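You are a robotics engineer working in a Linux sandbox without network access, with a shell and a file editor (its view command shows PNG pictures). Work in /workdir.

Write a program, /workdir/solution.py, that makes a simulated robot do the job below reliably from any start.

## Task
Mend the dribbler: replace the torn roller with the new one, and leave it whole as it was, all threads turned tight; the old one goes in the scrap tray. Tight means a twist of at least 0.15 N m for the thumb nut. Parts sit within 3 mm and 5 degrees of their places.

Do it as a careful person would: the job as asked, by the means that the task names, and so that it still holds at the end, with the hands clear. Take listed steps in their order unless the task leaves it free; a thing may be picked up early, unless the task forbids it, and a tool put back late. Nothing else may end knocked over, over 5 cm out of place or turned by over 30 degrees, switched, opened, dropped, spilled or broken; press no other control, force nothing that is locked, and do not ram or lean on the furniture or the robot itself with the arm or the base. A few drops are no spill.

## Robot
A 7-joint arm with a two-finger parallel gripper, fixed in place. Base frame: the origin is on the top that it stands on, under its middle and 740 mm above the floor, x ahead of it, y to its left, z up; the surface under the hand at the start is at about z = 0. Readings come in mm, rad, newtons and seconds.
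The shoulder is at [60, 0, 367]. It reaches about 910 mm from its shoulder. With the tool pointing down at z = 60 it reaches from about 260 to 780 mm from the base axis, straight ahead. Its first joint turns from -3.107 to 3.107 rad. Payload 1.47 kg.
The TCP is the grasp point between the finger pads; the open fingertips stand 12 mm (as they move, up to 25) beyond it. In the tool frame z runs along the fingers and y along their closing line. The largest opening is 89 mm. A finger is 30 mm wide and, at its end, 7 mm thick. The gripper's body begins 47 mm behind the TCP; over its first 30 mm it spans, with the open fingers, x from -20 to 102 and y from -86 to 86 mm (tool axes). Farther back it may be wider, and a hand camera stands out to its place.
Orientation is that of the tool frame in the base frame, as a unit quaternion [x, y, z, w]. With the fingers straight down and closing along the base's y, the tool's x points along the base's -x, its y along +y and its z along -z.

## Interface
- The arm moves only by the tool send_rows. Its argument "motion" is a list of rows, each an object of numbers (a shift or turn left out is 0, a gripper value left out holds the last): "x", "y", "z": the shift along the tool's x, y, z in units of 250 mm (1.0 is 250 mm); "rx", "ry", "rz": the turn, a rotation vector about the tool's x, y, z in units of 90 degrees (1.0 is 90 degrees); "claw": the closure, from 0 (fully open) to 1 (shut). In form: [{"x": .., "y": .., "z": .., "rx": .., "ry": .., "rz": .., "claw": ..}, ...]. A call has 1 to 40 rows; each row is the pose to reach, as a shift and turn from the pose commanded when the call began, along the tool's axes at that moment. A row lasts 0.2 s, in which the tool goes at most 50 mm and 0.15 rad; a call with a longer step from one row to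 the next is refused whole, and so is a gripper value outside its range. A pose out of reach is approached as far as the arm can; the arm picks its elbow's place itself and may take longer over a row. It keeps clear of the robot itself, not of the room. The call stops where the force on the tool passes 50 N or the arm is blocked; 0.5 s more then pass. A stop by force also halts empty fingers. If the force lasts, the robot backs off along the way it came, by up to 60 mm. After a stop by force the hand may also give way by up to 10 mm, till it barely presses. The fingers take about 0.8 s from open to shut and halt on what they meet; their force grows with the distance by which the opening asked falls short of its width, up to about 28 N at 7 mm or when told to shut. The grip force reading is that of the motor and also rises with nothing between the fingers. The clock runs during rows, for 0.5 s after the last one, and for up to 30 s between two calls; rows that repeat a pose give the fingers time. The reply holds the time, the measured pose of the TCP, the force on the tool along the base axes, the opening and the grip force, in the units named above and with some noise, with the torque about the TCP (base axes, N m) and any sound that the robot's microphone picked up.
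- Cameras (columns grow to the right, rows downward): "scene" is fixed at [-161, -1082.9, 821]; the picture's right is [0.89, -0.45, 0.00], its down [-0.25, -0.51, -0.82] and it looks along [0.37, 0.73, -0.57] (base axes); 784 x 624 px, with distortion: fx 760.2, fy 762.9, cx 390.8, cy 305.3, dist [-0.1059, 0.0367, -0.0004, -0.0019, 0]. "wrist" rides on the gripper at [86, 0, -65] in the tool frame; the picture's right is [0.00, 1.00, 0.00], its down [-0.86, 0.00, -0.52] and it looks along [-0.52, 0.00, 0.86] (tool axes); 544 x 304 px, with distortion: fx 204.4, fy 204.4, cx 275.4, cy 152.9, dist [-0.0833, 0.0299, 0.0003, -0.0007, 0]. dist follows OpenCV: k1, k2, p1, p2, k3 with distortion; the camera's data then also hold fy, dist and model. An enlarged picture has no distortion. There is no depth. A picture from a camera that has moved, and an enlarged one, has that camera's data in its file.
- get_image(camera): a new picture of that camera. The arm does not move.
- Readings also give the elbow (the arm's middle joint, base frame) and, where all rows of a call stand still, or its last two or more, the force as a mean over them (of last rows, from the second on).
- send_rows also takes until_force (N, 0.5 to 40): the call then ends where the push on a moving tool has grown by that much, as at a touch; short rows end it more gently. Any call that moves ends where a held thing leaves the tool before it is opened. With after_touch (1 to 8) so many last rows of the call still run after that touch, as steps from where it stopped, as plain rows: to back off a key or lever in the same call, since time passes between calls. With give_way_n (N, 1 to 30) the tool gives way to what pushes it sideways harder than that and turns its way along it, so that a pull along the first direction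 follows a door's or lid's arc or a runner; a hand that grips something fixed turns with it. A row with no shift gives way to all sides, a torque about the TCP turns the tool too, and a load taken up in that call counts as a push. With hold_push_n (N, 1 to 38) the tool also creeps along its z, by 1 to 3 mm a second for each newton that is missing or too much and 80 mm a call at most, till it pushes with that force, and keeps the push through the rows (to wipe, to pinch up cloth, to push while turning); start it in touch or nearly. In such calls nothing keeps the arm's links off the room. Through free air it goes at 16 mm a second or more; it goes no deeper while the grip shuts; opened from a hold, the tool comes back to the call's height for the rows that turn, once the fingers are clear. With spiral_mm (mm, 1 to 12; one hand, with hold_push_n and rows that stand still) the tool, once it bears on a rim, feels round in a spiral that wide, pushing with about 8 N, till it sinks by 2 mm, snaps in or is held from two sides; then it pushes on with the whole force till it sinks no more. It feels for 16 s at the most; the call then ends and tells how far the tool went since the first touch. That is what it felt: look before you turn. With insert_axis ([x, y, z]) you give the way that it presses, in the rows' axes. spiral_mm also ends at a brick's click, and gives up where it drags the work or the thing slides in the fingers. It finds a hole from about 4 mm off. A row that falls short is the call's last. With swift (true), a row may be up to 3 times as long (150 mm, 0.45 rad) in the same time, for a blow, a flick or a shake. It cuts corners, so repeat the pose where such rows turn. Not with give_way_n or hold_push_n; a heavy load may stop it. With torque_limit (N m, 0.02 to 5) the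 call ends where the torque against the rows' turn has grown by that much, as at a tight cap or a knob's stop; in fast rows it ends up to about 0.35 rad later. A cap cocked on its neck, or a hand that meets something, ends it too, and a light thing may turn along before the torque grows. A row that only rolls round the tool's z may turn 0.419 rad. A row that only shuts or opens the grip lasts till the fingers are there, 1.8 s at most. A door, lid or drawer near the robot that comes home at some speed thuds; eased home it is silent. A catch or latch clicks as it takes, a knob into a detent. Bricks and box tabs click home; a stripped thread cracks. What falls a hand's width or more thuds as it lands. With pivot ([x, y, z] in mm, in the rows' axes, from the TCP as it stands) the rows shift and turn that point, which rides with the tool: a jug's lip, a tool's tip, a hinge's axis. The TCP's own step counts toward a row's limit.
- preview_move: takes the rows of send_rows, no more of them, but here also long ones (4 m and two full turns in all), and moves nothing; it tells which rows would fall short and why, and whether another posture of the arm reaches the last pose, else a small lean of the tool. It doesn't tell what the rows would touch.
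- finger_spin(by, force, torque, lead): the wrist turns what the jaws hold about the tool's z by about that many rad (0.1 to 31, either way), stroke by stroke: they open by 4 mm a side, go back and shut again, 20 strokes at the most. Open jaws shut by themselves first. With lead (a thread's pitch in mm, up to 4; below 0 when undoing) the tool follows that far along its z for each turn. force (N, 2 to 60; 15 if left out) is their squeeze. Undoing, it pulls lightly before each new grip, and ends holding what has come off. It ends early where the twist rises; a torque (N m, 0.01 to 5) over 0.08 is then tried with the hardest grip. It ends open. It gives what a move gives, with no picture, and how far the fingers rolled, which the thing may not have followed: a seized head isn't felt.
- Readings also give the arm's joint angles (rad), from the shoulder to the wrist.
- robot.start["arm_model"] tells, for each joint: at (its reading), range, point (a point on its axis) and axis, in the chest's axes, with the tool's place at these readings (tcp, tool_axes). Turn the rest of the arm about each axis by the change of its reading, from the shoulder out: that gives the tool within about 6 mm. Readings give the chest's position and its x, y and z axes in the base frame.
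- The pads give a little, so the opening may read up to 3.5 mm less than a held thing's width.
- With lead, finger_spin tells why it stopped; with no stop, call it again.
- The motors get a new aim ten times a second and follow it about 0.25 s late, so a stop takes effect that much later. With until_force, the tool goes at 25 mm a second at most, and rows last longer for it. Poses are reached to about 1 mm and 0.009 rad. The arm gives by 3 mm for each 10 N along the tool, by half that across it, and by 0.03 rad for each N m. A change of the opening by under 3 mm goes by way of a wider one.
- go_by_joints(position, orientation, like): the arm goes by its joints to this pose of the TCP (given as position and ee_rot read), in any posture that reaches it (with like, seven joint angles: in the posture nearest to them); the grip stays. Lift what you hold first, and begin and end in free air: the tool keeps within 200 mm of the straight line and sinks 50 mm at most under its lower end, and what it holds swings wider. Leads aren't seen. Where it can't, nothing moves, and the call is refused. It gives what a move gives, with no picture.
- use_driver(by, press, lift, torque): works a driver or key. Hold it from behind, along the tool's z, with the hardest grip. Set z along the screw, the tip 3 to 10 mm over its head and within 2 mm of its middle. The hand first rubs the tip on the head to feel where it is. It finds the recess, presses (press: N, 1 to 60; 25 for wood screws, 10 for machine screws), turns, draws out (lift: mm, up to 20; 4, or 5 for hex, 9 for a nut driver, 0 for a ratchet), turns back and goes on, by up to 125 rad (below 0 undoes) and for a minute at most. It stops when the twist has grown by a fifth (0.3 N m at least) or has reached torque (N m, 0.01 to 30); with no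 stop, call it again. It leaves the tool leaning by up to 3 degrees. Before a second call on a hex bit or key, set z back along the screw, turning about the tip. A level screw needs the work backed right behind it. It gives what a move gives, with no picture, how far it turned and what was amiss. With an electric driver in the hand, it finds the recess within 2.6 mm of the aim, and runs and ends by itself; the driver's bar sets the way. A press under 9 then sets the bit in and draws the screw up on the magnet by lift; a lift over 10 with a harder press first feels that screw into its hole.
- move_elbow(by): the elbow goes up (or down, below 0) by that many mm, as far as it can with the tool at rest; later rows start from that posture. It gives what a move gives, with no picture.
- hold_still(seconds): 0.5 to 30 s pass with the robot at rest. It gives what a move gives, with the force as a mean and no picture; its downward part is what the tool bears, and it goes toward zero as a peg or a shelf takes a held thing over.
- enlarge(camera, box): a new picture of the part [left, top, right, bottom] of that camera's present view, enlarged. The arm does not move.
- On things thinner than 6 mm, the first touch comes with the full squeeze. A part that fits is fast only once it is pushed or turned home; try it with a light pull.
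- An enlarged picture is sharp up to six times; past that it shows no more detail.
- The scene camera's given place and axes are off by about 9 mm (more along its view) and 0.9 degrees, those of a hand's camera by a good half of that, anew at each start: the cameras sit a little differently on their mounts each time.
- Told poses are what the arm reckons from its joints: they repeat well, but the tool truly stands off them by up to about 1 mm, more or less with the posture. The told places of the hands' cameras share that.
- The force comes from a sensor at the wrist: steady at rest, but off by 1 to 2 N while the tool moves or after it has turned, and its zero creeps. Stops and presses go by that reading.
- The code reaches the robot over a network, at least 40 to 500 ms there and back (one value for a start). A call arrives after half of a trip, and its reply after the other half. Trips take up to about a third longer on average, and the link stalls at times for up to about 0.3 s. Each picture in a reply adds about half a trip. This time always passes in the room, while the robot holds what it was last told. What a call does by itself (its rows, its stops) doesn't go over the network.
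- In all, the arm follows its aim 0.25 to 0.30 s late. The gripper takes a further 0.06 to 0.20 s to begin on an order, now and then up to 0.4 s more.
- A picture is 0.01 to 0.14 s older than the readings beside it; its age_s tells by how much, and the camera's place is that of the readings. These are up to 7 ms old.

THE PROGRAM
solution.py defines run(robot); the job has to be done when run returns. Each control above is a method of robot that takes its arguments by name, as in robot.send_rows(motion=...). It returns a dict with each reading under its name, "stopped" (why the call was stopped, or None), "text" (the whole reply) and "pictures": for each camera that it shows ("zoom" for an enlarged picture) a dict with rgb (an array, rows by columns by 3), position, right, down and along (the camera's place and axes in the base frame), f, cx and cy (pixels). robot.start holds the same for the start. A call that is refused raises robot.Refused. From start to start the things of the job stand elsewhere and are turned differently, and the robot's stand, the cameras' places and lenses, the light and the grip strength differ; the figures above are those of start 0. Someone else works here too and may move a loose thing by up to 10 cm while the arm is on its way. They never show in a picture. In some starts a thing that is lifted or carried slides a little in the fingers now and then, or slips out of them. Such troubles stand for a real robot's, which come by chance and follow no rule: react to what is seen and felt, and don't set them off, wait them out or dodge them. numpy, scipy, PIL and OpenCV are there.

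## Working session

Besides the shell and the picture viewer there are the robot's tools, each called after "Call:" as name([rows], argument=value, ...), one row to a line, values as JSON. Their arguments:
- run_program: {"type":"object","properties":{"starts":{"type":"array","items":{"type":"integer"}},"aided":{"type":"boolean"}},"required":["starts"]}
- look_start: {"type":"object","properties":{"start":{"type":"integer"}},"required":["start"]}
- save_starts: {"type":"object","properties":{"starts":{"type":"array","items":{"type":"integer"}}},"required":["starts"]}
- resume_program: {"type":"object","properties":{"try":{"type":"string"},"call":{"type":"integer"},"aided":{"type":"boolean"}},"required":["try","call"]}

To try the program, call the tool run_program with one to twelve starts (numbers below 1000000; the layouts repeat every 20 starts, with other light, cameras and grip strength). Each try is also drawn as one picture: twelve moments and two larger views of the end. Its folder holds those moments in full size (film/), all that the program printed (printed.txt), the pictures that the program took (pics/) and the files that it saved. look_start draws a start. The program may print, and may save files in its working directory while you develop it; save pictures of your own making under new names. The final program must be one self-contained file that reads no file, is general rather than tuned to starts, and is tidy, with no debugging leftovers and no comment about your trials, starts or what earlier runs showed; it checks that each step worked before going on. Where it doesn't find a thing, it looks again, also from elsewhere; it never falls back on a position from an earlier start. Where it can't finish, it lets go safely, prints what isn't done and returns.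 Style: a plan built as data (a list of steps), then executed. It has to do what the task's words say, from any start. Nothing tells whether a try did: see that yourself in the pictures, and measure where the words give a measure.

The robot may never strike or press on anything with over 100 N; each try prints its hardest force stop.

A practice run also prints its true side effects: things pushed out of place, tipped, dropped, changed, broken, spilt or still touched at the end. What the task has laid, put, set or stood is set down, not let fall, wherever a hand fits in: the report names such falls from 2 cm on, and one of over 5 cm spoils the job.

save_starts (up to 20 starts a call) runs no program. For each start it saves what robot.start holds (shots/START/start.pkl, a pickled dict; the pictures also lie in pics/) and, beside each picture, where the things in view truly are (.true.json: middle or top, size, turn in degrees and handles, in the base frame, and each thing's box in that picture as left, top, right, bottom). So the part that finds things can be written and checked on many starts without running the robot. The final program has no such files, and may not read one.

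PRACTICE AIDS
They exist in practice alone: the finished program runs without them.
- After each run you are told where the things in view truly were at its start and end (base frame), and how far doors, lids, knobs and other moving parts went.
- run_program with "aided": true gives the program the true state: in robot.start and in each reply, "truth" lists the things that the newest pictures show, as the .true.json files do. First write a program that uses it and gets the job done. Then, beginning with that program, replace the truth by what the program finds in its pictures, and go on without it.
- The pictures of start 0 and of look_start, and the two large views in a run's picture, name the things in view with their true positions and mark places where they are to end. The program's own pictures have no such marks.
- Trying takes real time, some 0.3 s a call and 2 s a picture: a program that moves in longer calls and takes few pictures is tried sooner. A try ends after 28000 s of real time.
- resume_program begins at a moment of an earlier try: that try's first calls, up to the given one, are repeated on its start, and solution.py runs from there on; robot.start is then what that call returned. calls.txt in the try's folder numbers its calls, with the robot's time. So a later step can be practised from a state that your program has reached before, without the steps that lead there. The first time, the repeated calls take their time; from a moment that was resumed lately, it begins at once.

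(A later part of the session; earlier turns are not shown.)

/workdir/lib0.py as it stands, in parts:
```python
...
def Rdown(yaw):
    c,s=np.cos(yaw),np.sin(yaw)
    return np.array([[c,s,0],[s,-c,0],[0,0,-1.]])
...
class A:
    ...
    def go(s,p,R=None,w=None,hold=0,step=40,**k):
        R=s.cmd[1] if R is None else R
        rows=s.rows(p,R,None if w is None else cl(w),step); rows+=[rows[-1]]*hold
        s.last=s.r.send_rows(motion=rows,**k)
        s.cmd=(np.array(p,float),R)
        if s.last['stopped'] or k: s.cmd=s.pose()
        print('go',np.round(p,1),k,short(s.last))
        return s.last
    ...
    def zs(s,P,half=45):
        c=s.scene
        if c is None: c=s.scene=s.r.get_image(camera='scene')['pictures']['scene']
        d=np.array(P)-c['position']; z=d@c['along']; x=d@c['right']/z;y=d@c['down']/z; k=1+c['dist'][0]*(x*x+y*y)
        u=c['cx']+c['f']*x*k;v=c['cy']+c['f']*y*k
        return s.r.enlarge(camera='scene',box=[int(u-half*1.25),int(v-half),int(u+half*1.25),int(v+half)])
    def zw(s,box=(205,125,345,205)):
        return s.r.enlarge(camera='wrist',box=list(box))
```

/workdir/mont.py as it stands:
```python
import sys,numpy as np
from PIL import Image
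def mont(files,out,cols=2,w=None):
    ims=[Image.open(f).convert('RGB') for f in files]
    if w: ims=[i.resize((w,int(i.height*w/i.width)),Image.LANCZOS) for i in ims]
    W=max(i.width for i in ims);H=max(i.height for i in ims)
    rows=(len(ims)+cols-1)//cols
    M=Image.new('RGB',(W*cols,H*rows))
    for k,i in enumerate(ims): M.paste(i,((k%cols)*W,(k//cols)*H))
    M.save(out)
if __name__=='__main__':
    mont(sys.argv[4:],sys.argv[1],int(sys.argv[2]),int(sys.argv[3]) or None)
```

```bash
cd /workdir; R=$(ls -d runs/* | tail -1); cat $R/printed.txt; python3 mont.py pics/m.png 4 480 $(ls $R/pics/*zoom.png)
```

```text
go [ 418.9 -178.9  200. ] {} time: 2.0 | position: [418.4, -179.3, 200.4] | ee_rot: [0.384, 0.924, 0.001, 0.001] | contact_force: [-0.4, 0.4, -0.6] | wrist_torque: [-0.06, -0.02, -0.02] | grip_width: 40.0 | gripper_force: 0.1 | joints allow a turn about the tool's z of: [0.349, -6.283]
go [ 418.9 -178.9  125.5] {} time: 3.4 | position: [418.1, -179.9, 125.6] | ee_rot: [0.384, 0.924, 0.001, 0.001] | contact_force: [-0.2, -0.2, -0.5] | wrist_torque: [0.02, 0.01, -0.01] | grip_width: 40.0 | gripper_force: 0.1 | joints allow a turn about the tool's z of: [0.349, -6.283]
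finger_spin {'by': -31, 'lead': -0.8, 'force': 20, 'torque': 0.6} time: 70.3 | position: [419.4, -178.4, 127.9] | ee_rot: [0.739, 0.674, -0.003, 0.007] | contact_force: [0.6, -0.3, 0.2] | mean force: [0.55, -0.33, 0.1] | wrist_torque: [0.06, 0.03, 0.02] | grip_width: 36.7 | gripper_force: 0.0 | fingers rolled: -17.977 | strokes: 6
[{'name': 'thumb nut', 'centre': [419.0, -179.0, 106.0], 'size': [24.0, 24.0, 16.0], 'yaw': -96.0, 'tilt': 0, 'foot_top_z': [98.0, 114.0]}]
finger_spin {'by': -31, 'lead': -0.8, 'force': 20, 'torque': 0.6} time: 143.9 | position: [419.3, -178.8, 129.4] | ee_rot: [0.536, 0.844, -0.002, 0.013] | contact_force: [-0.1, -0.4, -0.2] | mean force: [0.04, -0.53, -0.22] | wrist_torque: [0.07, -0.05, 0.02] | grip_width: 36.0 | gripper_force: 0.0 | fingers rolled: -16.232 | strokes: 6
[{'name': 'thumb nut', 'centre': [419.0, -179.0, 108.0], 'size': [24.0, 24.0, 16.0], 'yaw': 113.0, 'tilt': 0, 'foot_top_z': [100.0, 116.0]}]
finger_spin {'by': -31, 'lead': -0.8, 'force': 20, 'torque': 0.6} time: 175.0 | position: [418.6, -178.7, 134.8] | ee_rot: [0.537, 0.843, -0.001, 0.014] | contact_force: [0.1, 0.0, 0.0] | wrist_torque: [0.0, -0.02, 0.02] | grip_width: 24.1 | gripper_force: 28.0 | fingers rolled: -6.283 | strokes: 3 | stopped: it has come off its thread and is still held
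[{'name': 'thumb nut', 'centre': [419.0, -179.0, 114.0], 'size': [24.0, 24.0, 16.0], 'yaw': 113.0, 'tilt': 3, 'foot_top_z': [105.0, 123.0]}]
```

```bash
cd /workdir; ls runs; cat runs/005_start1/calls.txt
```

```text
002_start1
003_start1
004_start1
005_start1
1 2.0 s send_rows
2 3.4 s send_rows
3 3.5 s enlarge
4 3.7 s enlarge
5 70.3 s finger_spin
6 70.4 s enlarge
7 70.6 s enlarge
8 143.9 s finger_spin
9 144.1 s enlarge
10 144.2 s enlarge
11 175.0 s finger_spin
12 175.1 s enlarge
13 175.3 s enlarge
```

View /workdir/pics/m.png

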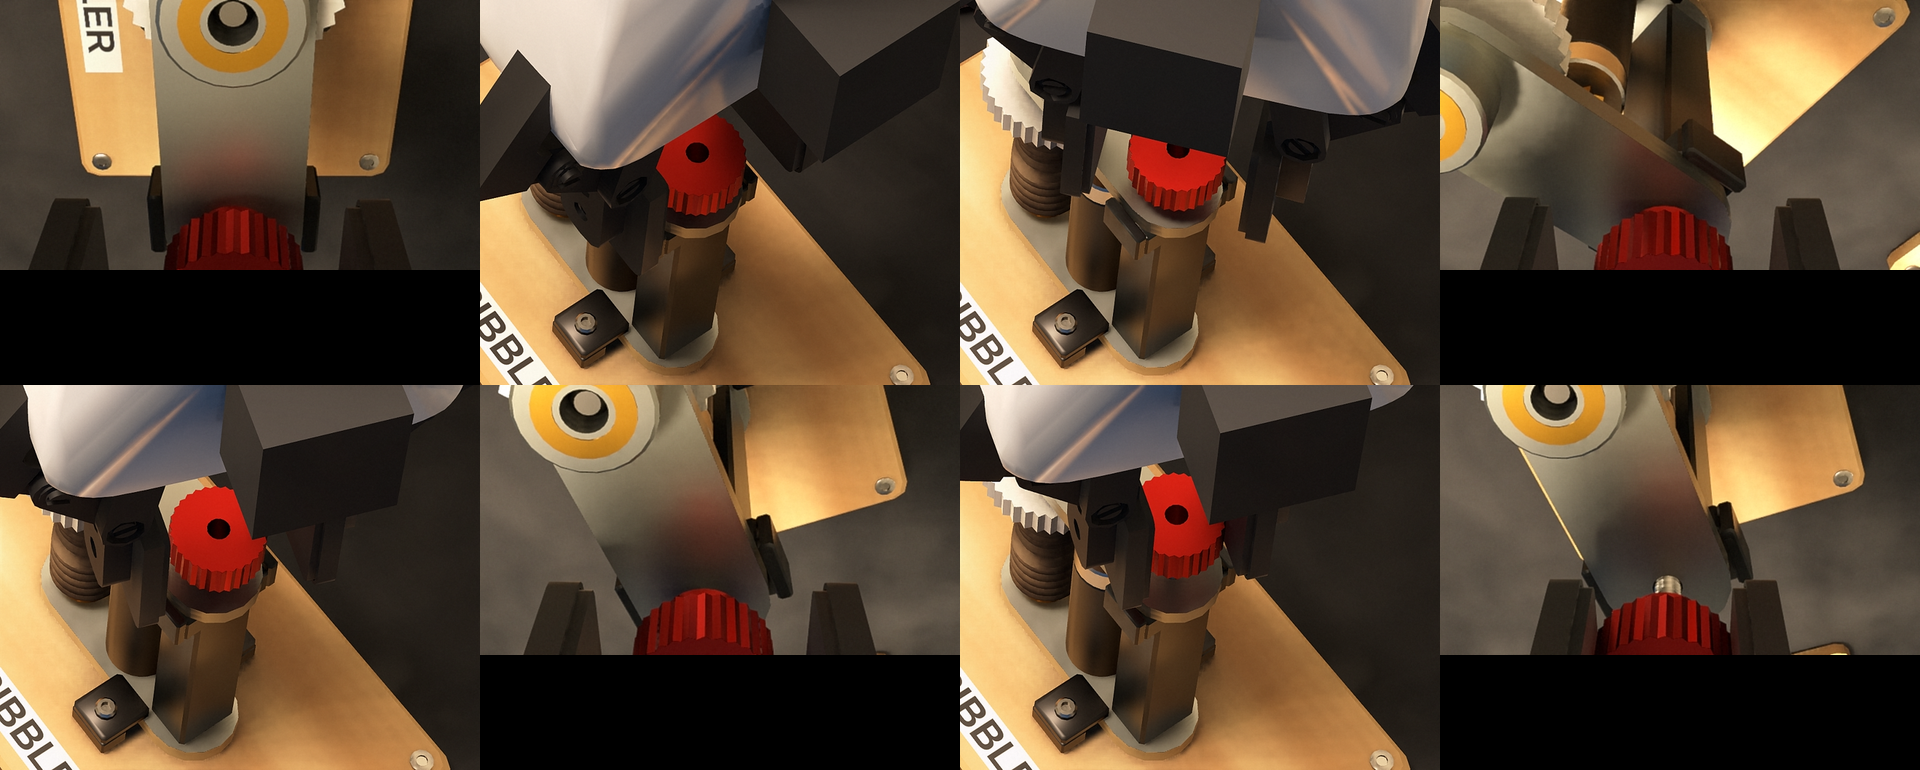

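```bash
cd /workdir; cat lib0.py > solution.py; cat >> solution.py <<'E'
def tr(r,name): print('   TRUE',[(t['centre'],t['yaw'],t['tilt'],t['foot_top_z']) for t in r['truth'] if t['name']==name])
def run(robot):
    a=A(robot)
    g=np.array([385,-145,0.]);th=np.radians(-45);u=np.array([np.cos(th),np.sin(th),0]);v=np.array([-u[1],u[0],0]);n=g+48*u;Z=np.array([0,0,1.])
    R=Rdown(th+np.pi)
    H=(205,150,345,230)
    a.go(a.cmd[0]+25*Z,step=10); a.zw(H)
    P=g+110*u-110*v
    a.go(P+160*Z,R); a.go(P+45*Z); a.go(P+22*Z,step=3,until_force=4); a.zw(H)
    a.go(a.cmd[0],w=40,hold=2); a.go(P+60*Z); tr(a.zw(),'thumb nut'); a.go(P+160*Z)
    # plate
    G=g+18*u
    a.go(g+24*u+150*Z,Rdown(th-np.pi/2)); a.zw((200,110,350,195)); a.zs(g+24*u+90*Z,42)
    a.go(G+150*Z,R); a.go(G+114*Z,step=15); a.go(G+114*Z,w=0,hold=3); a.zw((195,120,355,230))
    a.go(G+140*Z,step=4); tr(a.zw((195,120,355,230)),'side plate')
    P=g+40*u-110*v
    a.go(G+150*Z);a.go(P+150*Z);a.go(P+40*Z); a.go(P+18*Z,step=3,until_force=4);a.go(a.cmd[0],w=40,hold=2); a.go(P+70*Z); tr(a.zw((195,100,355,210)),'side plate'); a.go(P+160*Z,w=52)
    a.go(g+24*u+150*Z,Rdown(th-np.pi/2)); a.zw((200,110,350,195)); a.zs(g+24*u+90*Z,42)
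    # gear
    a.go(g+150*Z,R); a.zw((215,120,335,190)); a.go(g+101*Z,step=15); a.go(g+101*Z,w=0,hold=3); a.zw(H)
    a.go(g+140*Z,step=4); tr(a.zw(H),'drive gear')
    P=g-35*u-110*v
    a.go(g+150*Z);a.go(P+150*Z);a.go(P+40*Z); a.go(P+18*Z,step=3,until_force=4);a.go(a.cmd[0],w=52,hold=2); a.go(P+70*Z); tr(a.zw(),'drive gear'); a.go(P+160*Z,w=36)
    a.go(g+24*u+150*Z,Rdown(th-np.pi/2)); a.zw((200,110,350,195)); a.zs(g+24*u+90*Z,42)
    # roller
    a.go(g+150*Z,R); a.zw((215,120,335,190)); a.go(g+80*Z,step=15); a.go(g+80*Z,w=0,hold=3); a.zw(H)
    a.go(g+175*Z,step=6); tr(a.zw((195,130,355,250)),'torn roller'); a.zs(g+130*Z,50)
E
```

```text
(no output)
```

Call:
resume_program(try="005_start1", call=11, aided=true)

```text
start 1: the program ran to its end; ended at 240 s after 57 calls; force stops 0; side effects: dribbler frame is still touched; dribbler gear is still touched; picture: runs/006_start1/film.png
truly, at the start (base frame, mm): new roller middle [430.0, -73.0, 28.0], turned -117.0 degrees; drive gear middle [385.0, -145.0, 84.0], turned -45.0 degrees; side plate middle [402.0, -162.0, 98.0], turned -45.0 degrees; thumb nut middle [419.0, -179.0, 104.0], turned -45.0 degrees; torn roller middle [385.0, -145.0, 49.0], turned -45.0 degrees; scrap tray top [313.0, -30.0, 4.0], turned -64.0 degrees; leaflet middle [550.0, 50.0, 133.0], turned -51.0 degrees; scrap tray middle [313.0, -30.0, 15.0], turned -64.0 degrees
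truly, at the end (base frame, mm): new roller middle [430.0, -73.0, 28.0], turned -117.0 degrees; drive gear middle [386.0, -145.0, 84.0], turned -44.0 degrees; side plate middle [357.0, -210.0, 15.0], turned -6.0 degrees; thumb nut middle [477.0, -256.0, 8.0], turned -73.0 degrees; torn roller middle [385.0, -145.0, 49.0], turned -44.0 degrees; scrap tray middle [313.0, -30.0, 15.0], turned -64.0 degrees; leaflet middle [550.0, 50.0, 133.0], turned -51.0 degrees
 wrist_torque: [-0.04, 0.05, 0.0] | grip_width: 51.5 | gripper_force: 0.0 | joints allow a turn about the tool's z of: [2.094, -1.396]
go [ 282.5 -198.    70. ] {} time: 227.4 | position: [282.8, -197.7, 70.2] | ee_rot: [0.574, 0.819, 0.001, 0.002] | contact_force: [0.5, -0.3, 0.0] | wrist_torque: [0.04, 0.07, 0.0] | grip_width: 51.5 | gripper_force: 0.1 | joints allow a turn about the tool's z of: [4.712, -1.396]
   TRUE [([385.0, -145.0, 84.0], -45.0, 2, [76.0, 91.0])]
go [ 282.5 -198.   160. ] {} time: 228.8 | position: [282.9, -197.3, 160.7] | ee_rot: [0.574, 0.819, 0.001, 0.002] | contact_force: [0.2, 0.1, 0.0] | wrist_torque: [-0.02, 0.04, 0.0] | grip_width: 35.6 | gripper_force: 0.1 | joints allow a turn about the tool's z of: [4.712, -1.396]
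go [ 402. -162.  150.] {} time: 232.1 | position: [378.7, -168.6, 152.2] | ee_rot: [-0.191, 0.982, 0.002, 0.0] | contact_force: [-0.1, 0.1, 0.0] | wrist_torque: [-0.03, 0.05, -0.04] | grip_width: 35.6 | gripper_force: 0.2 | out of reach, approached as far as the arm can: row 13 (row 13: joint 7 at its end (1 is at the shoulder); short by 8.0 mm and 0.14 rad) | joints allow a turn about the tool's z of: [6.109, 0.0]
go [ 385. -145.  150.] {} time: 235.5 | position: [369.9, -146.2, 151.9] | ee_rot: [0.559, 0.829, -0.001, 0.0] | contact_force: [0.1, -0.2, 0.2] | wrist_torque: [0.04, 0.0, 0.0] | grip_width: 35.6 | gripper_force: 0.2 | joints allow a turn about the tool's z of: [4.538, -1.571]
go [ 385. -145.   80.] {} time: 237.2 | position: [383.2, -140.9, 100.4] | ee_rot: [0.554, 0.832, 0.015, 0.021] | contact_force: [29.7, 12.3, 30.5] | wrist_torque: [0.02, -0.51, 0.18] | grip_width: 46.1 | gripper_force: 22.8 | joints allow a turn about the tool's z of: [4.538, -1.571]
go [ 385. -145.   80.] {} time: 238.7 | position: [383.8, -140.9, 98.9] | ee_rot: [0.555, 0.832, 0.017, 0.02] | contact_force: [33.3, 12.9, 27.5] | mean force: [32.99, 12.86, 27.86] | wrist_torque: [-0.03, -0.44, 0.17] | grip_width: 47.5 | gripper_force: 22.4 | joints allow a turn about the tool's z of: [4.538, -1.571]
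go [ 385. -145.  175.] {} time: 240.1 | position: [381.3, -141.7, 114.0] | ee_rot: [0.554, 0.832, 0.021, 0.026] | contact_force: [0.1, 1.4, 24.8] | wrist_torque: [0.04, 0.04, -0.08] | grip_width: 13.7 | gripper_force: 13.8 | joints allow a turn about the tool's z of: [4.538, -1.571] | stopped in row 4: the held thing left the tool; the commanded pose is now the measured one
   TRUE [([385.0, -145.0, 49.0], -44.0, 0, [21.0, 77.0])]
```

```bash
cd /workdir; R=$(ls -d runs/* | tail -1); echo $R; cat $R/printed.txt | sed 's/| joints allow.*\]//; s/ee_rot/q/; s/contact_force/F/; s/wrist_torque/T/; s/grip_width/w/; s/gripper_force/gf/; s/position/p/' | cut -c1-260; ls $R/pics/*zoom.png
```

```text
runs/006_start1
go [ 418.6 -178.6  159.9] {} time: 176.2 | p: [418.7, -178.6, 160.3] | q: [0.537, 0.844, -0.001, 0.014] | F: [0.0, -0.8, -0.3] | T: [0.13, -0.04, 0.02] | w: 24.1 | gf: 28.3 
go [ 385.  -300.6  160. ] {} time: 177.7 | p: [396.2, -260.6, 160.7] | q: [0.435, 0.901, -0.003, 0.006] | F: [-0.1, -0.3, -0.4] | T: [0.06, -0.03, 0.02] | w: 24.1 | gf: 28.2 | out of reach, approached as far as the arm can: row 3 (row 3: joint 1, 7 at its end 
go [ 385.  -300.6   45. ] {} time: 178.5 | p: [395.9, -259.3, 152.5] | q: [0.435, 0.9, -0.005, 0.002] | F: [0.1, -0.4, 0.1] | T: [0.07, 0.0, 0.02] | w: 24.1 | gf: 28.1 | out of reach, approached as far as the arm can: row 1 (row 1: joint 1, 7 at its end (1 is 
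go [ 385.  -300.6   22. ] {'until_force': 4} time: 180.0 | p: [396.0, -257.3, 145.7] | q: [0.438, 0.899, -0.012, 0.001] | F: [-0.1, 0.4, -0.4] | T: [-0.08, -0.02, 0.0] | w: 24.1 | gf: 27.6 | out of reach, approached as far as the arm can: row 4 (row 4: joint 1
go [ 396.  -257.3  145.7] {} time: 181.8 | p: [395.9, -257.3, 145.6] | q: [0.438, 0.899, -0.012, 0.001] | F: [0.0, 0.2, -0.5] | mean force: [-0.05, 0.27, -0.54] | T: [-0.04, 0.0, 0.0] | w: 39.6 | gf: 0.1  | heard: thud
go [ 385.  -300.6   60. ] {} time: 182.6 | p: [395.3, -257.6, 142.7] | q: [0.438, 0.899, -0.015, 0.004] | F: [-0.1, 0.1, -0.3] | T: [-0.02, -0.01, 0.0] | w: 39.6 | gf: 0.0 | out of reach, approached as far as the arm can: row 1 (row 1: joint 1, 7 at its end (1
   TRUE [([477.0, -256.0, 8.0], -73.0, 0, [0.0, 16.0])]
go [ 385.  -300.6  160. ] {} time: 184.0 | p: [395.3, -257.1, 242.1] | q: [0.439, 0.898, -0.014, 0.004] | F: [0.0, 0.0, -0.1] | T: [0.0, 0.01, -0.01] | w: 39.6 | gf: 0.0 
go [ 402. -162.  150.] {} time: 187.1 | p: [410.5, -137.5, 233.3] | q: [-0.274, 0.962, -0.004, 0.001] | F: [0.3, 0.3, -0.5] | T: [-0.06, 0.11, -0.03] | w: 39.6 | gf: 0.1 | out of reach, approached as far as the arm can: row 12 (row 12: joint 7 at its end (1 is
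go [ 397.7 -157.7  150. ] {} time: 190.7 | p: [407.1, -132.8, 233.3] | q: [0.487, 0.873, -0.005, 0.002] | F: [0.1, 0.1, -0.4] | T: [-0.01, 0.0, -0.01] | w: 39.6 | gf: 0.0 
go [ 397.7 -157.7  114. ] {} time: 191.9 | p: [407.3, -132.9, 197.4] | q: [0.486, 0.874, -0.005, 0.002] | F: [-0.1, 0.4, -0.5] | T: [-0.07, -0.02, 0.0] | w: 39.6 | gf: 0.1 
go [ 397.7 -157.7  114. ] {} time: 194.0 | p: [407.2, -132.8, 197.4] | q: [0.486, 0.874, -0.004, 0.002] | F: [-0.2, 0.3, -0.2] | mean force: [-0.15, 0.33, -0.22] | T: [-0.04, -0.04, 0.0] | w: 0.0 | gf: 22.8 
go [ 397.7 -157.7  140. ] {} time: 196.2 | p: [407.3, -132.7, 223.1] | q: [0.486, 0.874, -0.004, 0.002] | F: [0.0, 0.2, -0.5] | T: [-0.04, -0.01, 0.0] | w: 0.0 | gf: 22.6 
   TRUE [([402.0, -162.0, 98.0], -45.0, 0, [90.0, 106.0])]
go [ 397.7 -157.7  150. ] {} time: 197.2 | p: [407.1, -132.5, 233.8] | q: [0.486, 0.874, -0.005, 0.003] | F: [0.3, 0.3, -0.5] | T: [-0.05, 0.04, -0.01] | w: 0.0 | gf: 22.6 
go [ 335.5 -251.1  150. ] {} time: 198.4 | p: [324.9, -208.6, 233.3] | q: [0.485, 0.874, -0.003, 0.003] | F: [0.1, 0.1, -0.6] | T: [-0.02, 0.02, 0.0] | w: 0.0 | gf: 22.8 
go [ 335.5 -251.1   40. ] {} time: 199.7 | p: [325.2, -209.5, 124.4] | q: [0.486, 0.874, -0.005, 0.001] | F: [0.3, -0.1, 0.0] | T: [0.02, 0.04, 0.01] | w: 0.0 | gf: 22.7 
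go [ 335.5 -251.1   18. ] {'until_force': 4} time: 201.9 | p: [325.3, -210.3, 102.2] | q: [0.486, 0.874, -0.005, 0.002] | F: [-0.5, 0.6, -0.3] | T: [-0.09, -0.07, 0.0] | w: 0.0 | gf: 22.3 
go [ 325.3 -210.3  102.2] {} time: 203.8 | p: [325.3, -210.3, 102.2] | q: [0.486, 0.874, -0.005, 0.002] | F: [-0.5, 0.4, -0.3] | mean force: [-0.52, 0.5, -0.27] | T: [-0.06, -0.07, 0.0] | w: 40.0 | gf: 0.1 
go [ 335.5 -251.1   70. ] {} time: 204.8 | p: [335.4, -250.9, 69.6] | q: [0.486, 0.874, -0.005, 0.001] | F: [0.0, 0.8, 0.3] | T: [-0.1, 0.01, 0.0] | w: 40.0 | gf: 0.1 
   TRUE [([402.0, -162.0, 98.0], -45.0, 0, [90.0, 106.0])]
go [ 335.5 -251.1  160. ] {} time: 206.2 | p: [335.4, -250.6, 160.2] | q: [0.486, 0.874, -0.005, 0.003] | F: [-0.4, 0.8, -0.2] | T: [-0.11, -0.05, -0.01] | w: 51.8 | gf: 0.1 
go [ 402. -162.  150.] {} time: 209.1 | p: [385.4, -183.4, 151.6] | q: [-0.171, 0.985, -0.002, 0.003] | F: [-0.8, 1.0, -0.2] | T: [-0.17, -0.07, -0.04] | w: 51.8 | gf: 0.2 | out of reach, approached as far as the arm can: row 11 (row 11: joint 7 at its end (1 
go [ 385. -145.  150.] {} time: 212.5 | p: [377.7, -160.9, 151.3] | q: [0.574, 0.819, -0.001, 0.0] | F: [-0.5, 0.5, 0.2] | T: [-0.07, -0.08, 0.0] | w: 51.8 | gf: 0.0 
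go [ 385. -145.  101.] {} time: 214.1 | p: [383.5, -158.7, 113.3] | q: [0.571, 0.821, 0.01, 0.015] | F: [7.9, 5.4, 20.4] | T: [0.09, -0.73, 0.07] | w: 55.4 | gf: 8.2 
go [ 385. -145.  101.] {} time: 216.1 | p: [388.0, -156.7, 119.9] | q: [0.571, 0.82, 0.016, 0.019] | F: [19.8, 9.6, 31.9] | mean force: [16.37, 8.45, 29.53] | T: [0.17, -0.59, -0.03] | w: 20.9 | gf: 28.2 
go [ 385. -145.  140.] {} time: 218.9 | p: [377.1, -161.3, 141.5] | q: [0.574, 0.819, 0.002, 0.001] | F: [-0.1, 0.8, 0.5] | T: [-0.1, 0.0, 0.0] | w: 0.0 | gf: 22.3 
   TRUE [([385.0, -145.0, 84.0], -45.0, 2, [76.0, 91.0])]
go [ 385. -145.  150.] {} time: 219.9 | p: [377.3, -161.2, 141.7] | q: [0.574, 0.819, 0.002, 0.001] | F: [0.1, 0.4, 0.3] | T: [-0.05, 0.01, 0.0] | w: 0.0 | gf: 22.5  | stopped in row 1: the held thing left the tool; the commanded pose is now the measured one
go [ 282.5 -198.   150. ] {} time: 221.1 | p: [282.3, -197.7, 151.0] | q: [0.574, 0.819, 0.002, 0.002] | F: [0.0, 0.2, 0.5] | T: [-0.02, 0.0, 0.0] | w: 0.0 | gf: 22.6 
go [ 282.5 -198.    40. ] {} time: 222.3 | p: [282.0, -198.2, 40.5] | q: [0.574, 0.819, 0.001, -0.001] | F: [-0.3, 0.5, 0.2] | T: [-0.07, -0.04, 0.0] | w: 0.0 | gf: 22.8 
go [ 282.5 -198.    18. ] {'until_force': 4} time: 224.5 | p: [281.5, -198.5, 24.3] | q: [0.574, 0.819, 0.001, 0.001] | F: [-0.1, -0.1, 1.0] | T: [0.05, 0.05, 0.0] | w: 0.0 | gf: 22.5  | stopped in row 8: the force on the tool changed by as much as was asked; 
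go [ 281.5 -198.5   24.3] {} time: 226.4 | p: [282.4, -198.4, 24.3] | q: [0.574, 0.819, 0.001, 0.001] | F: [0.3, 0.2, 0.3] | mean force: [0.29, 0.17, 0.72] | T: [-0.04, 0.05, 0.0] | w: 51.5 | gf: 0.0 
go [ 282.5 -198.    70. ] {} time: 227.4 | p: [282.8, -197.7, 70.2] | q: [0.574, 0.819, 0.001, 0.002] | F: [0.5, -0.3, 0.0] | T: [0.04, 0.07, 0.0] | w: 51.5 | gf: 0.1 
   TRUE [([385.0, -145.0, 84.0], -45.0, 2, [76.0, 91.0])]
go [ 282.5 -198.   160. ] {} time: 228.8 | p: [282.9, -197.3, 160.7] | q: [0.574, 0.819, 0.001, 0.002] | F: [0.2, 0.1, 0.0] | T: [-0.02, 0.04, 0.0] | w: 35.6 | gf: 0.1 
go [ 402. -162.  150.] {} time: 232.1 | p: [378.7, -168.6, 152.2] | q: [-0.191, 0.982, 0.002, 0.0] | F: [-0.1, 0.1, 0.0] | T: [-0.03, 0.05, -0.04] | w: 35.6 | gf: 0.2 | out of reach, approached as far as the arm can: row 13 (row 13: joint 7 at its end (1 is at
go [ 385. -145.  150.] {} time: 235.5 | p: [369.9, -146.2, 151.9] | q: [0.559, 0.829, -0.001, 0.0] | F: [0.1, -0.2, 0.2] | T: [0.04, 0.0, 0.0] | w: 35.6 | gf: 0.2 
go [ 385. -145.   80.] {} time: 237.2 | p: [383.2, -140.9, 100.4] | q: [0.554, 0.832, 0.015, 0.021] | F: [29.7, 12.3, 30.5] | T: [0.02, -0.51, 0.18] | w: 46.1 | gf: 22.8 
go [ 385. -145.   80.] {} time: 238.7 | p: [383.8, -140.9, 98.9] | q: [0.555, 0.832, 0.017, 0.02] | F: [33.3, 12.9, 27.5] | mean force: [32.99, 12.86, 27.86] | T: [-0.03, -0.44, 0.17] | w: 47.5 | gf: 22.4 
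go [ 385. -145.  175.] {} time: 240.1 | p: [381.3, -141.7, 114.0] | q: [0.554, 0.832, 0.021, 0.026] | F: [0.1, 1.4, 24.8] | T: [0.04, 0.04, -0.08] | w: 13.7 | gf: 13.8  | stopped in row 4: the held thing left the tool; the commanded pose is now the measured on
   TRUE [([385.0, -145.0, 49.0], -44.0, 0, [21.0, 77.0])]
runs/006_start1/pics/017_zoom.png
runs/006_start1/pics/021_zoom.png
runs/006_start1/pics/024_zoom.png
runs/006_start1/pics/028_zoom.png
runs/006_start1/pics/030_zoom.png
runs/006_start1/pics/034_zoom.png
runs/006_start1/pics/036_zoom.png
runs/006_start1/pics/044_zoom.png
runs/006_start1/pics/048_zoom.png
runs/006_start1/pics/049_zoom.png
runs/006_start1/pics/051_zoom.png
runs/006_start1/pics/054_zoom.png
runs/006_start1/pics/056_zoom.png
runs/006_start1/pics/064_zoom.png
runs/006_start1/pics/067_zoom.png
runs/006_start1/pics/068_zoom.png
runs/006_start1/pics/071_zoom.png
runs/006_start1/pics/074_zoom.png
runs/006_start1/pics/076_zoom.png
runs/006_start1/pics/077_zoom.png
```

```bash
cd /workdir; cat > lib0.py <<'E'
import numpy as np, json, time
from scipy.spatial.transform import Rotation as Rot
from scipy.optimize import least_squares
Z=np.array([0,0,1.])
def Rdown(yaw):
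    c,s=np.cos(yaw),np.sin(yaw)
    return np.array([[c,s,0],[s,-c,0],[0,0,-1.]])
def tip(w): return 12+np.sqrt(55**2-(35.465-(89-w)/2)**2)-42.04
def cl(w): return float(np.clip(1-w/88.9,0,1))
def short(r):
    R=Rot.from_quat(r['ee_rot']).as_matrix()
    ex=[l for l in r['text'].split('\n') if not l.startswith(('chest','elbow','joint','truth','time','position','ee_rot','contact_f','wrist_t','grip','mean force'))]
    return f"t{r['time']} p{r['position']} yaw{np.degrees(np.arctan2(R[1,0],R[0,0])):.1f} tl{np.round(np.degrees(R[:2,2]),1)} F{r.get('mean force',r['contact_force'])} T{r['wrist_torque']} w{r['grip_width']} g{r['gripper_force']} "+' | '.join(ex)[:150]
class Kin:
    def __init__(s,start):
        m=start['arm_model']; s.m=m; s.at=np.array(m['at']); s.pt=np.array(m['point']); s.ax=np.array(m['axis']); s.ax/=np.linalg.norm(s.ax,axis=1)[:,None]
        s.C=np.array(start['chest axes']).T; s.c=np.array(start['chest position']); s.rng=np.array(m['range'])
    def fk(s,q):
        R=np.eye(3);t=np.zeros(3)
        Rs=Rot.from_rotvec(s.ax*(np.array(q)-s.at)[:,None]).as_matrix()
        for Ri,p in zip(Rs,s.pt):
            t=t+R@(p-Ri@p);R=R@Ri
        return s.c+s.C@(R@np.array(s.m['tcp'])+t), s.C@R@np.array(s.m['tool_axes']).T
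    def ik(s,p,R):
        az=np.arctan2(p[1],p[0]-s.pt[0,0]); yaw=np.arctan2(R[1,0],R[0,0])
        q0=np.array([az,0.3,0,1.7,0,1.2,(az-yaw+np.pi)%(2*np.pi)-np.pi])
        def f(q):
            a,b=s.fk(q); return np.r_[a-p,200*Rot.from_matrix(b@R.T).as_rotvec(),3*q[2]]
        r=least_squares(f,np.clip(q0,s.rng[:,0]+.01,s.rng[:,1]-.01),bounds=(s.rng[:,0],s.rng[:,1]))
        return r.x,np.linalg.norm(r.fun[:6])
class A:
    def __init__(s,robot):
        s.r=robot; s.last=robot.start; s.cmd=s.pose(); s.scene=robot.start['pictures'].get('scene')
        s.kin=Kin(robot.start) if 'arm_model' in robot.start else None
    def pose(s): return np.array(s.last['position'],float),Rot.from_quat(s.last['ee_rot']).as_matrix()
    def rows(s,p,R,claw=None,step=40):
        p0,R0=s.cmd; d=R0.T@(np.array(p)-p0); w=Rot.from_matrix(R0.T@R).as_rotvec()
        n=int(max(1,np.ceil(np.linalg.norm(d)/step),np.ceil(np.linalg.norm(w)/0.14)))
        out=[]
        for k in range(1,n+1):
            a=d*k/n/250;b=w*k/n/(np.pi/2)
            r=dict(x=a[0],y=a[1],z=a[2],rx=b[0],ry=b[1],rz=b[2])
            if claw is not None:r['claw']=claw
            out.append({k:float(v) for k,v in r.items()})
        return out
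    def go(s,p,R=None,w=None,hold=0,step=40,**k):
        R=s.cmd[1] if R is None else R
        rows=s.rows(p,R,None if w is None else cl(w),step); rows+=[rows[-1]]*hold
        s.last=s.r.send_rows(motion=rows,**k)
        s.cmd=(np.array(p,float),R)
        if 'now the measured' in s.last['text'] or 'hold_push_n' in k: s.cmd=s.pose()
        print('go',np.round(p,1),k or '',short(s.last))
        assert 'out of reach' not in s.last['text']
        return s.last
    def roll(s,ang,step=0.41,**k):
        n=int(np.ceil(abs(ang)/step))
        s.last=s.r.send_rows(motion=[dict(rz=ang*(i+1)/n/(np.pi/2)) for i in range(n)],**k)
        s.cmd=(s.cmd[0],s.cmd[1]@Rot.from_rotvec([0,0,ang]).as_matrix())
        if 'now the measured' in s.last['text'] or 'hold_push_n' in k: s.cmd=s.pose()
        print('roll',round(ang,2),k or '',short(s.last),s.last['joint angles'])
        assert 'out of reach' not in s.last['text']
        return s.last
    def joints(s,p,R):
        q,e=s.kin.ik(np.array(p,float),R)
        s.call('go_by_joints',position=[float(x) for x in p],orientation=Rot.from_matrix(R).as_quat().tolist(),like=q.tolist())
        s.cmd=(np.array(p,float),R); print(np.round(q,2),s.last['joint angles'])
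    def call(s,name,**k):
        s.last=getattr(s.r,name)(**k); s.cmd=s.pose(); print(name,k if name!='go_by_joints' else '',short(s.last)); return s.last
    def zs(s,P,half=45):
        c=s.scene
        if c is None: c=s.scene=s.r.get_image(camera='scene')['pictures']['scene']
        d=np.array(P)-c['position']; z=d@c['along']; x=d@c['right']/z;y=d@c['down']/z; k=1+c['dist'][0]*(x*x+y*y)
        u=c['cx']+c['f']*x*k;v=c['cy']+c['f']*y*k
        return s.r.enlarge(camera='scene',box=[int(u-half*1.25),int(v-half),int(u+half*1.25),int(v+half)])
    def zw(s,box=(205,125,345,205)):
        return s.r.enlarge(camera='wrist',box=list(box))
def tr(r,name): print('   TRUE',name,[(t['centre'],t['yaw'],t['tilt'],t['foot_top_z']) for t in r['truth'] if t['name']==name])
E
python3 -c "
from lib0 import *
import pickle
for s in range(20):
    d=pickle.load(open(f'shots/{s}/start.pkl','rb')); k=Kin(d)
    p,R=k.fk(d['joint angles']); print(s,d['joint angles'],np.round(p-d['position'],1),d['chest position'],d['arm_model']['point'][0])
print(k.ik(np.array([400,-160,200.]),Rdown(-0.7)),k.ik(np.array([739,-339,60.]),Rdown(-0.4)))
"
cat lib0.py > solution.py; cat >> solution.py <<'E'
def run(robot):
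    a=A(robot)
    T={t['name']:t for t in robot.start['truth']}
    g=np.array(T['drive gear']['centre'])*[1,1,0];th=np.radians(T['drive gear']['yaw']);u=np.array([np.cos(th),np.sin(th),0]);v=np.array([-u[1],u[0],0]);n=g+48*u
    R=Rdown(th)
    a.joints(n+330*Z,R)
    a.go(n+160*Z,w=40)
    P=n+160*Z
    for d in [0.3,0.6,0.9,1.2,1.5,1.2,0.9,0.6,0.3,0,0]: a.go(P+d*u)
    for d in [0.3,0.6,0.9,1.2,0.9,0.6,0.3,0]: a.go(P+d*v)
    a.go(P,hold=5)
    a.roll(2.5); a.roll(-5.0); a.roll(2.5)
E
```

```text
0 [-1.496, 0.038, -0.019, 2.112, 0.002, 0.991, 1.627] [ 0.2 -0.   0.1] [0.1, -0.0, 366.9] [60.0, 0.0, 0.0]
1 [-1.677, -0.866, 1.1, 2.103, 0.745, 1.539, 2.339] [ 0.  -0.2  0.3] [0.1, -0.0, 367.1] [60.0, 0.0, 0.0]
2 [-1.806, 0.255, -0.08, 1.731, 0.024, 1.155, 1.248] [ 1.  -0.5  0.1] [-0.0, 0.1, 367.1] [60.0, 0.0, 0.0]
3 [1.567, -0.648, -1.161, 2.107, -0.599, 1.37, -2.51] [-0.4 -0.6 -0.6] [-0.1, -0.0, 367.0] [60.0, 0.0, 0.0]
4 [1.478, -0.775, -1.047, 2.164, -0.658, 1.459, -2.47] [ 0.1 -0.7  0.2] [-0.1, -0.1, 367.0] [60.0, 0.0, 0.0]
5 [-0.955, 0.07, -0.01, 1.937, 0.0, 1.134, 2.176] [0.5 0.1 0.5] [-0.0, -0.1, 367.1] [60.0, 0.0, 0.0]
6 [-1.194, -0.211, 0.098, 2.384, 0.026, 0.969, 2.026] [ 0.1  0.4 -0.8] [-0.1, 0.2, 366.9] [60.0, 0.0, 0.0]
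7 [-0.916, -0.482, 0.091, 2.323, 0.045, 1.299, 2.295] [ 0.1 -0.2  0.1] [0.2, -0.1, 367.1] [60.0, 0.0, 0.0]
8 [-0.916, -0.565, 0.288, 2.559, 0.168, 1.136, 2.402] [-0.4 -0.2 -0.4] [-0.0, 0.0, 366.9] [60.0, 0.0, 0.0]
9 [-1.07, -0.421, 0.103, 2.466, 0.049, 1.094, 2.145] [0.  0.2 0.2] [-0.2, 0.1, 366.9] [60.0, 0.0, 0.0]
10 [-0.827, -0.049, 0.042, 1.911, 0.002, 1.279, 2.356] [0.1 0.4 0.1] [0.0, -0.0, 367.0] [60.0, 0.0, 0.0]
11 [-1.203, -0.459, 0.099, 2.381, 0.047, 1.215, 2.014] [-0.6 -0.5  0.6] [0.0, 0.0, 367.0] [60.0, 0.0, 0.0]
12 [-1.155, -0.168, 0.73, 2.084, 0.119, 1.185, 2.663] [0.4 0.3 0.5] [0.2, -0.0, 367.0] [60.0, 0.0, 0.0]
13 [-1.065, -0.255, 0.56, 2.224, 0.147, 1.141, 2.56] [-0.6 -0.4 -0.3] [0.0, -0.0, 367.1] [60.0, 0.0, 0.0]
14 [1.347, -0.92, -0.956, 2.272, -0.71, 1.531, -2.473] [-0.1  0.2 -0.1] [-0.1, -0.0, 366.9] [60.0, 0.0, 0.0]
15 [-0.852, -0.291, 0.117, 2.419, 0.04, 1.012, 2.379] [ 0.3  0.2 -0.1] [0.0, -0.0, 367.1] [60.0, 0.0, 0.0]
16 [1.52, -0.733, -0.984, 2.171, -0.595, 1.456, -2.386] [-0.4  0.1  0.3] [0.0, -0.0, 367.0] [60.0, 0.0, 0.0]
17 [-1.169, -0.51, 0.086, 2.335, 0.044, 1.314, 2.035] [ 0.6 -0.4  0.5] [0.1, -0.2, 367.1] [60.0, 0.0, 0.0]
18 [-0.862, -0.161, 0.044, 2.046, 0.007, 1.257, 2.32] [-0.1  0.2 -0.2] [0.0, 0.1, 366.9] [60.0, 0.0, 0.0]
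19 [1.204, -0.89, -1.0, 2.381, -0.726, 1.403, -2.566] [-0.1 -0.   0.2] [-0.1, 0.0, 366.9] [60.0, 0.0, 0.0]
(array([-4.40108865e-01, -9.81780053e-02, -2.28089755e-19,  2.55697099e+00,
        1.41886088e-04,  6.82787259e-01,  2.59934658e-01]), np.float64(2.4221343614177827e-13)) (array([-0.46306043,  1.49540038, -0.00177747,  0.40041932,  0.00192939,
        1.15568749, -0.06350868]), np.float64(23.97188704469714))
```

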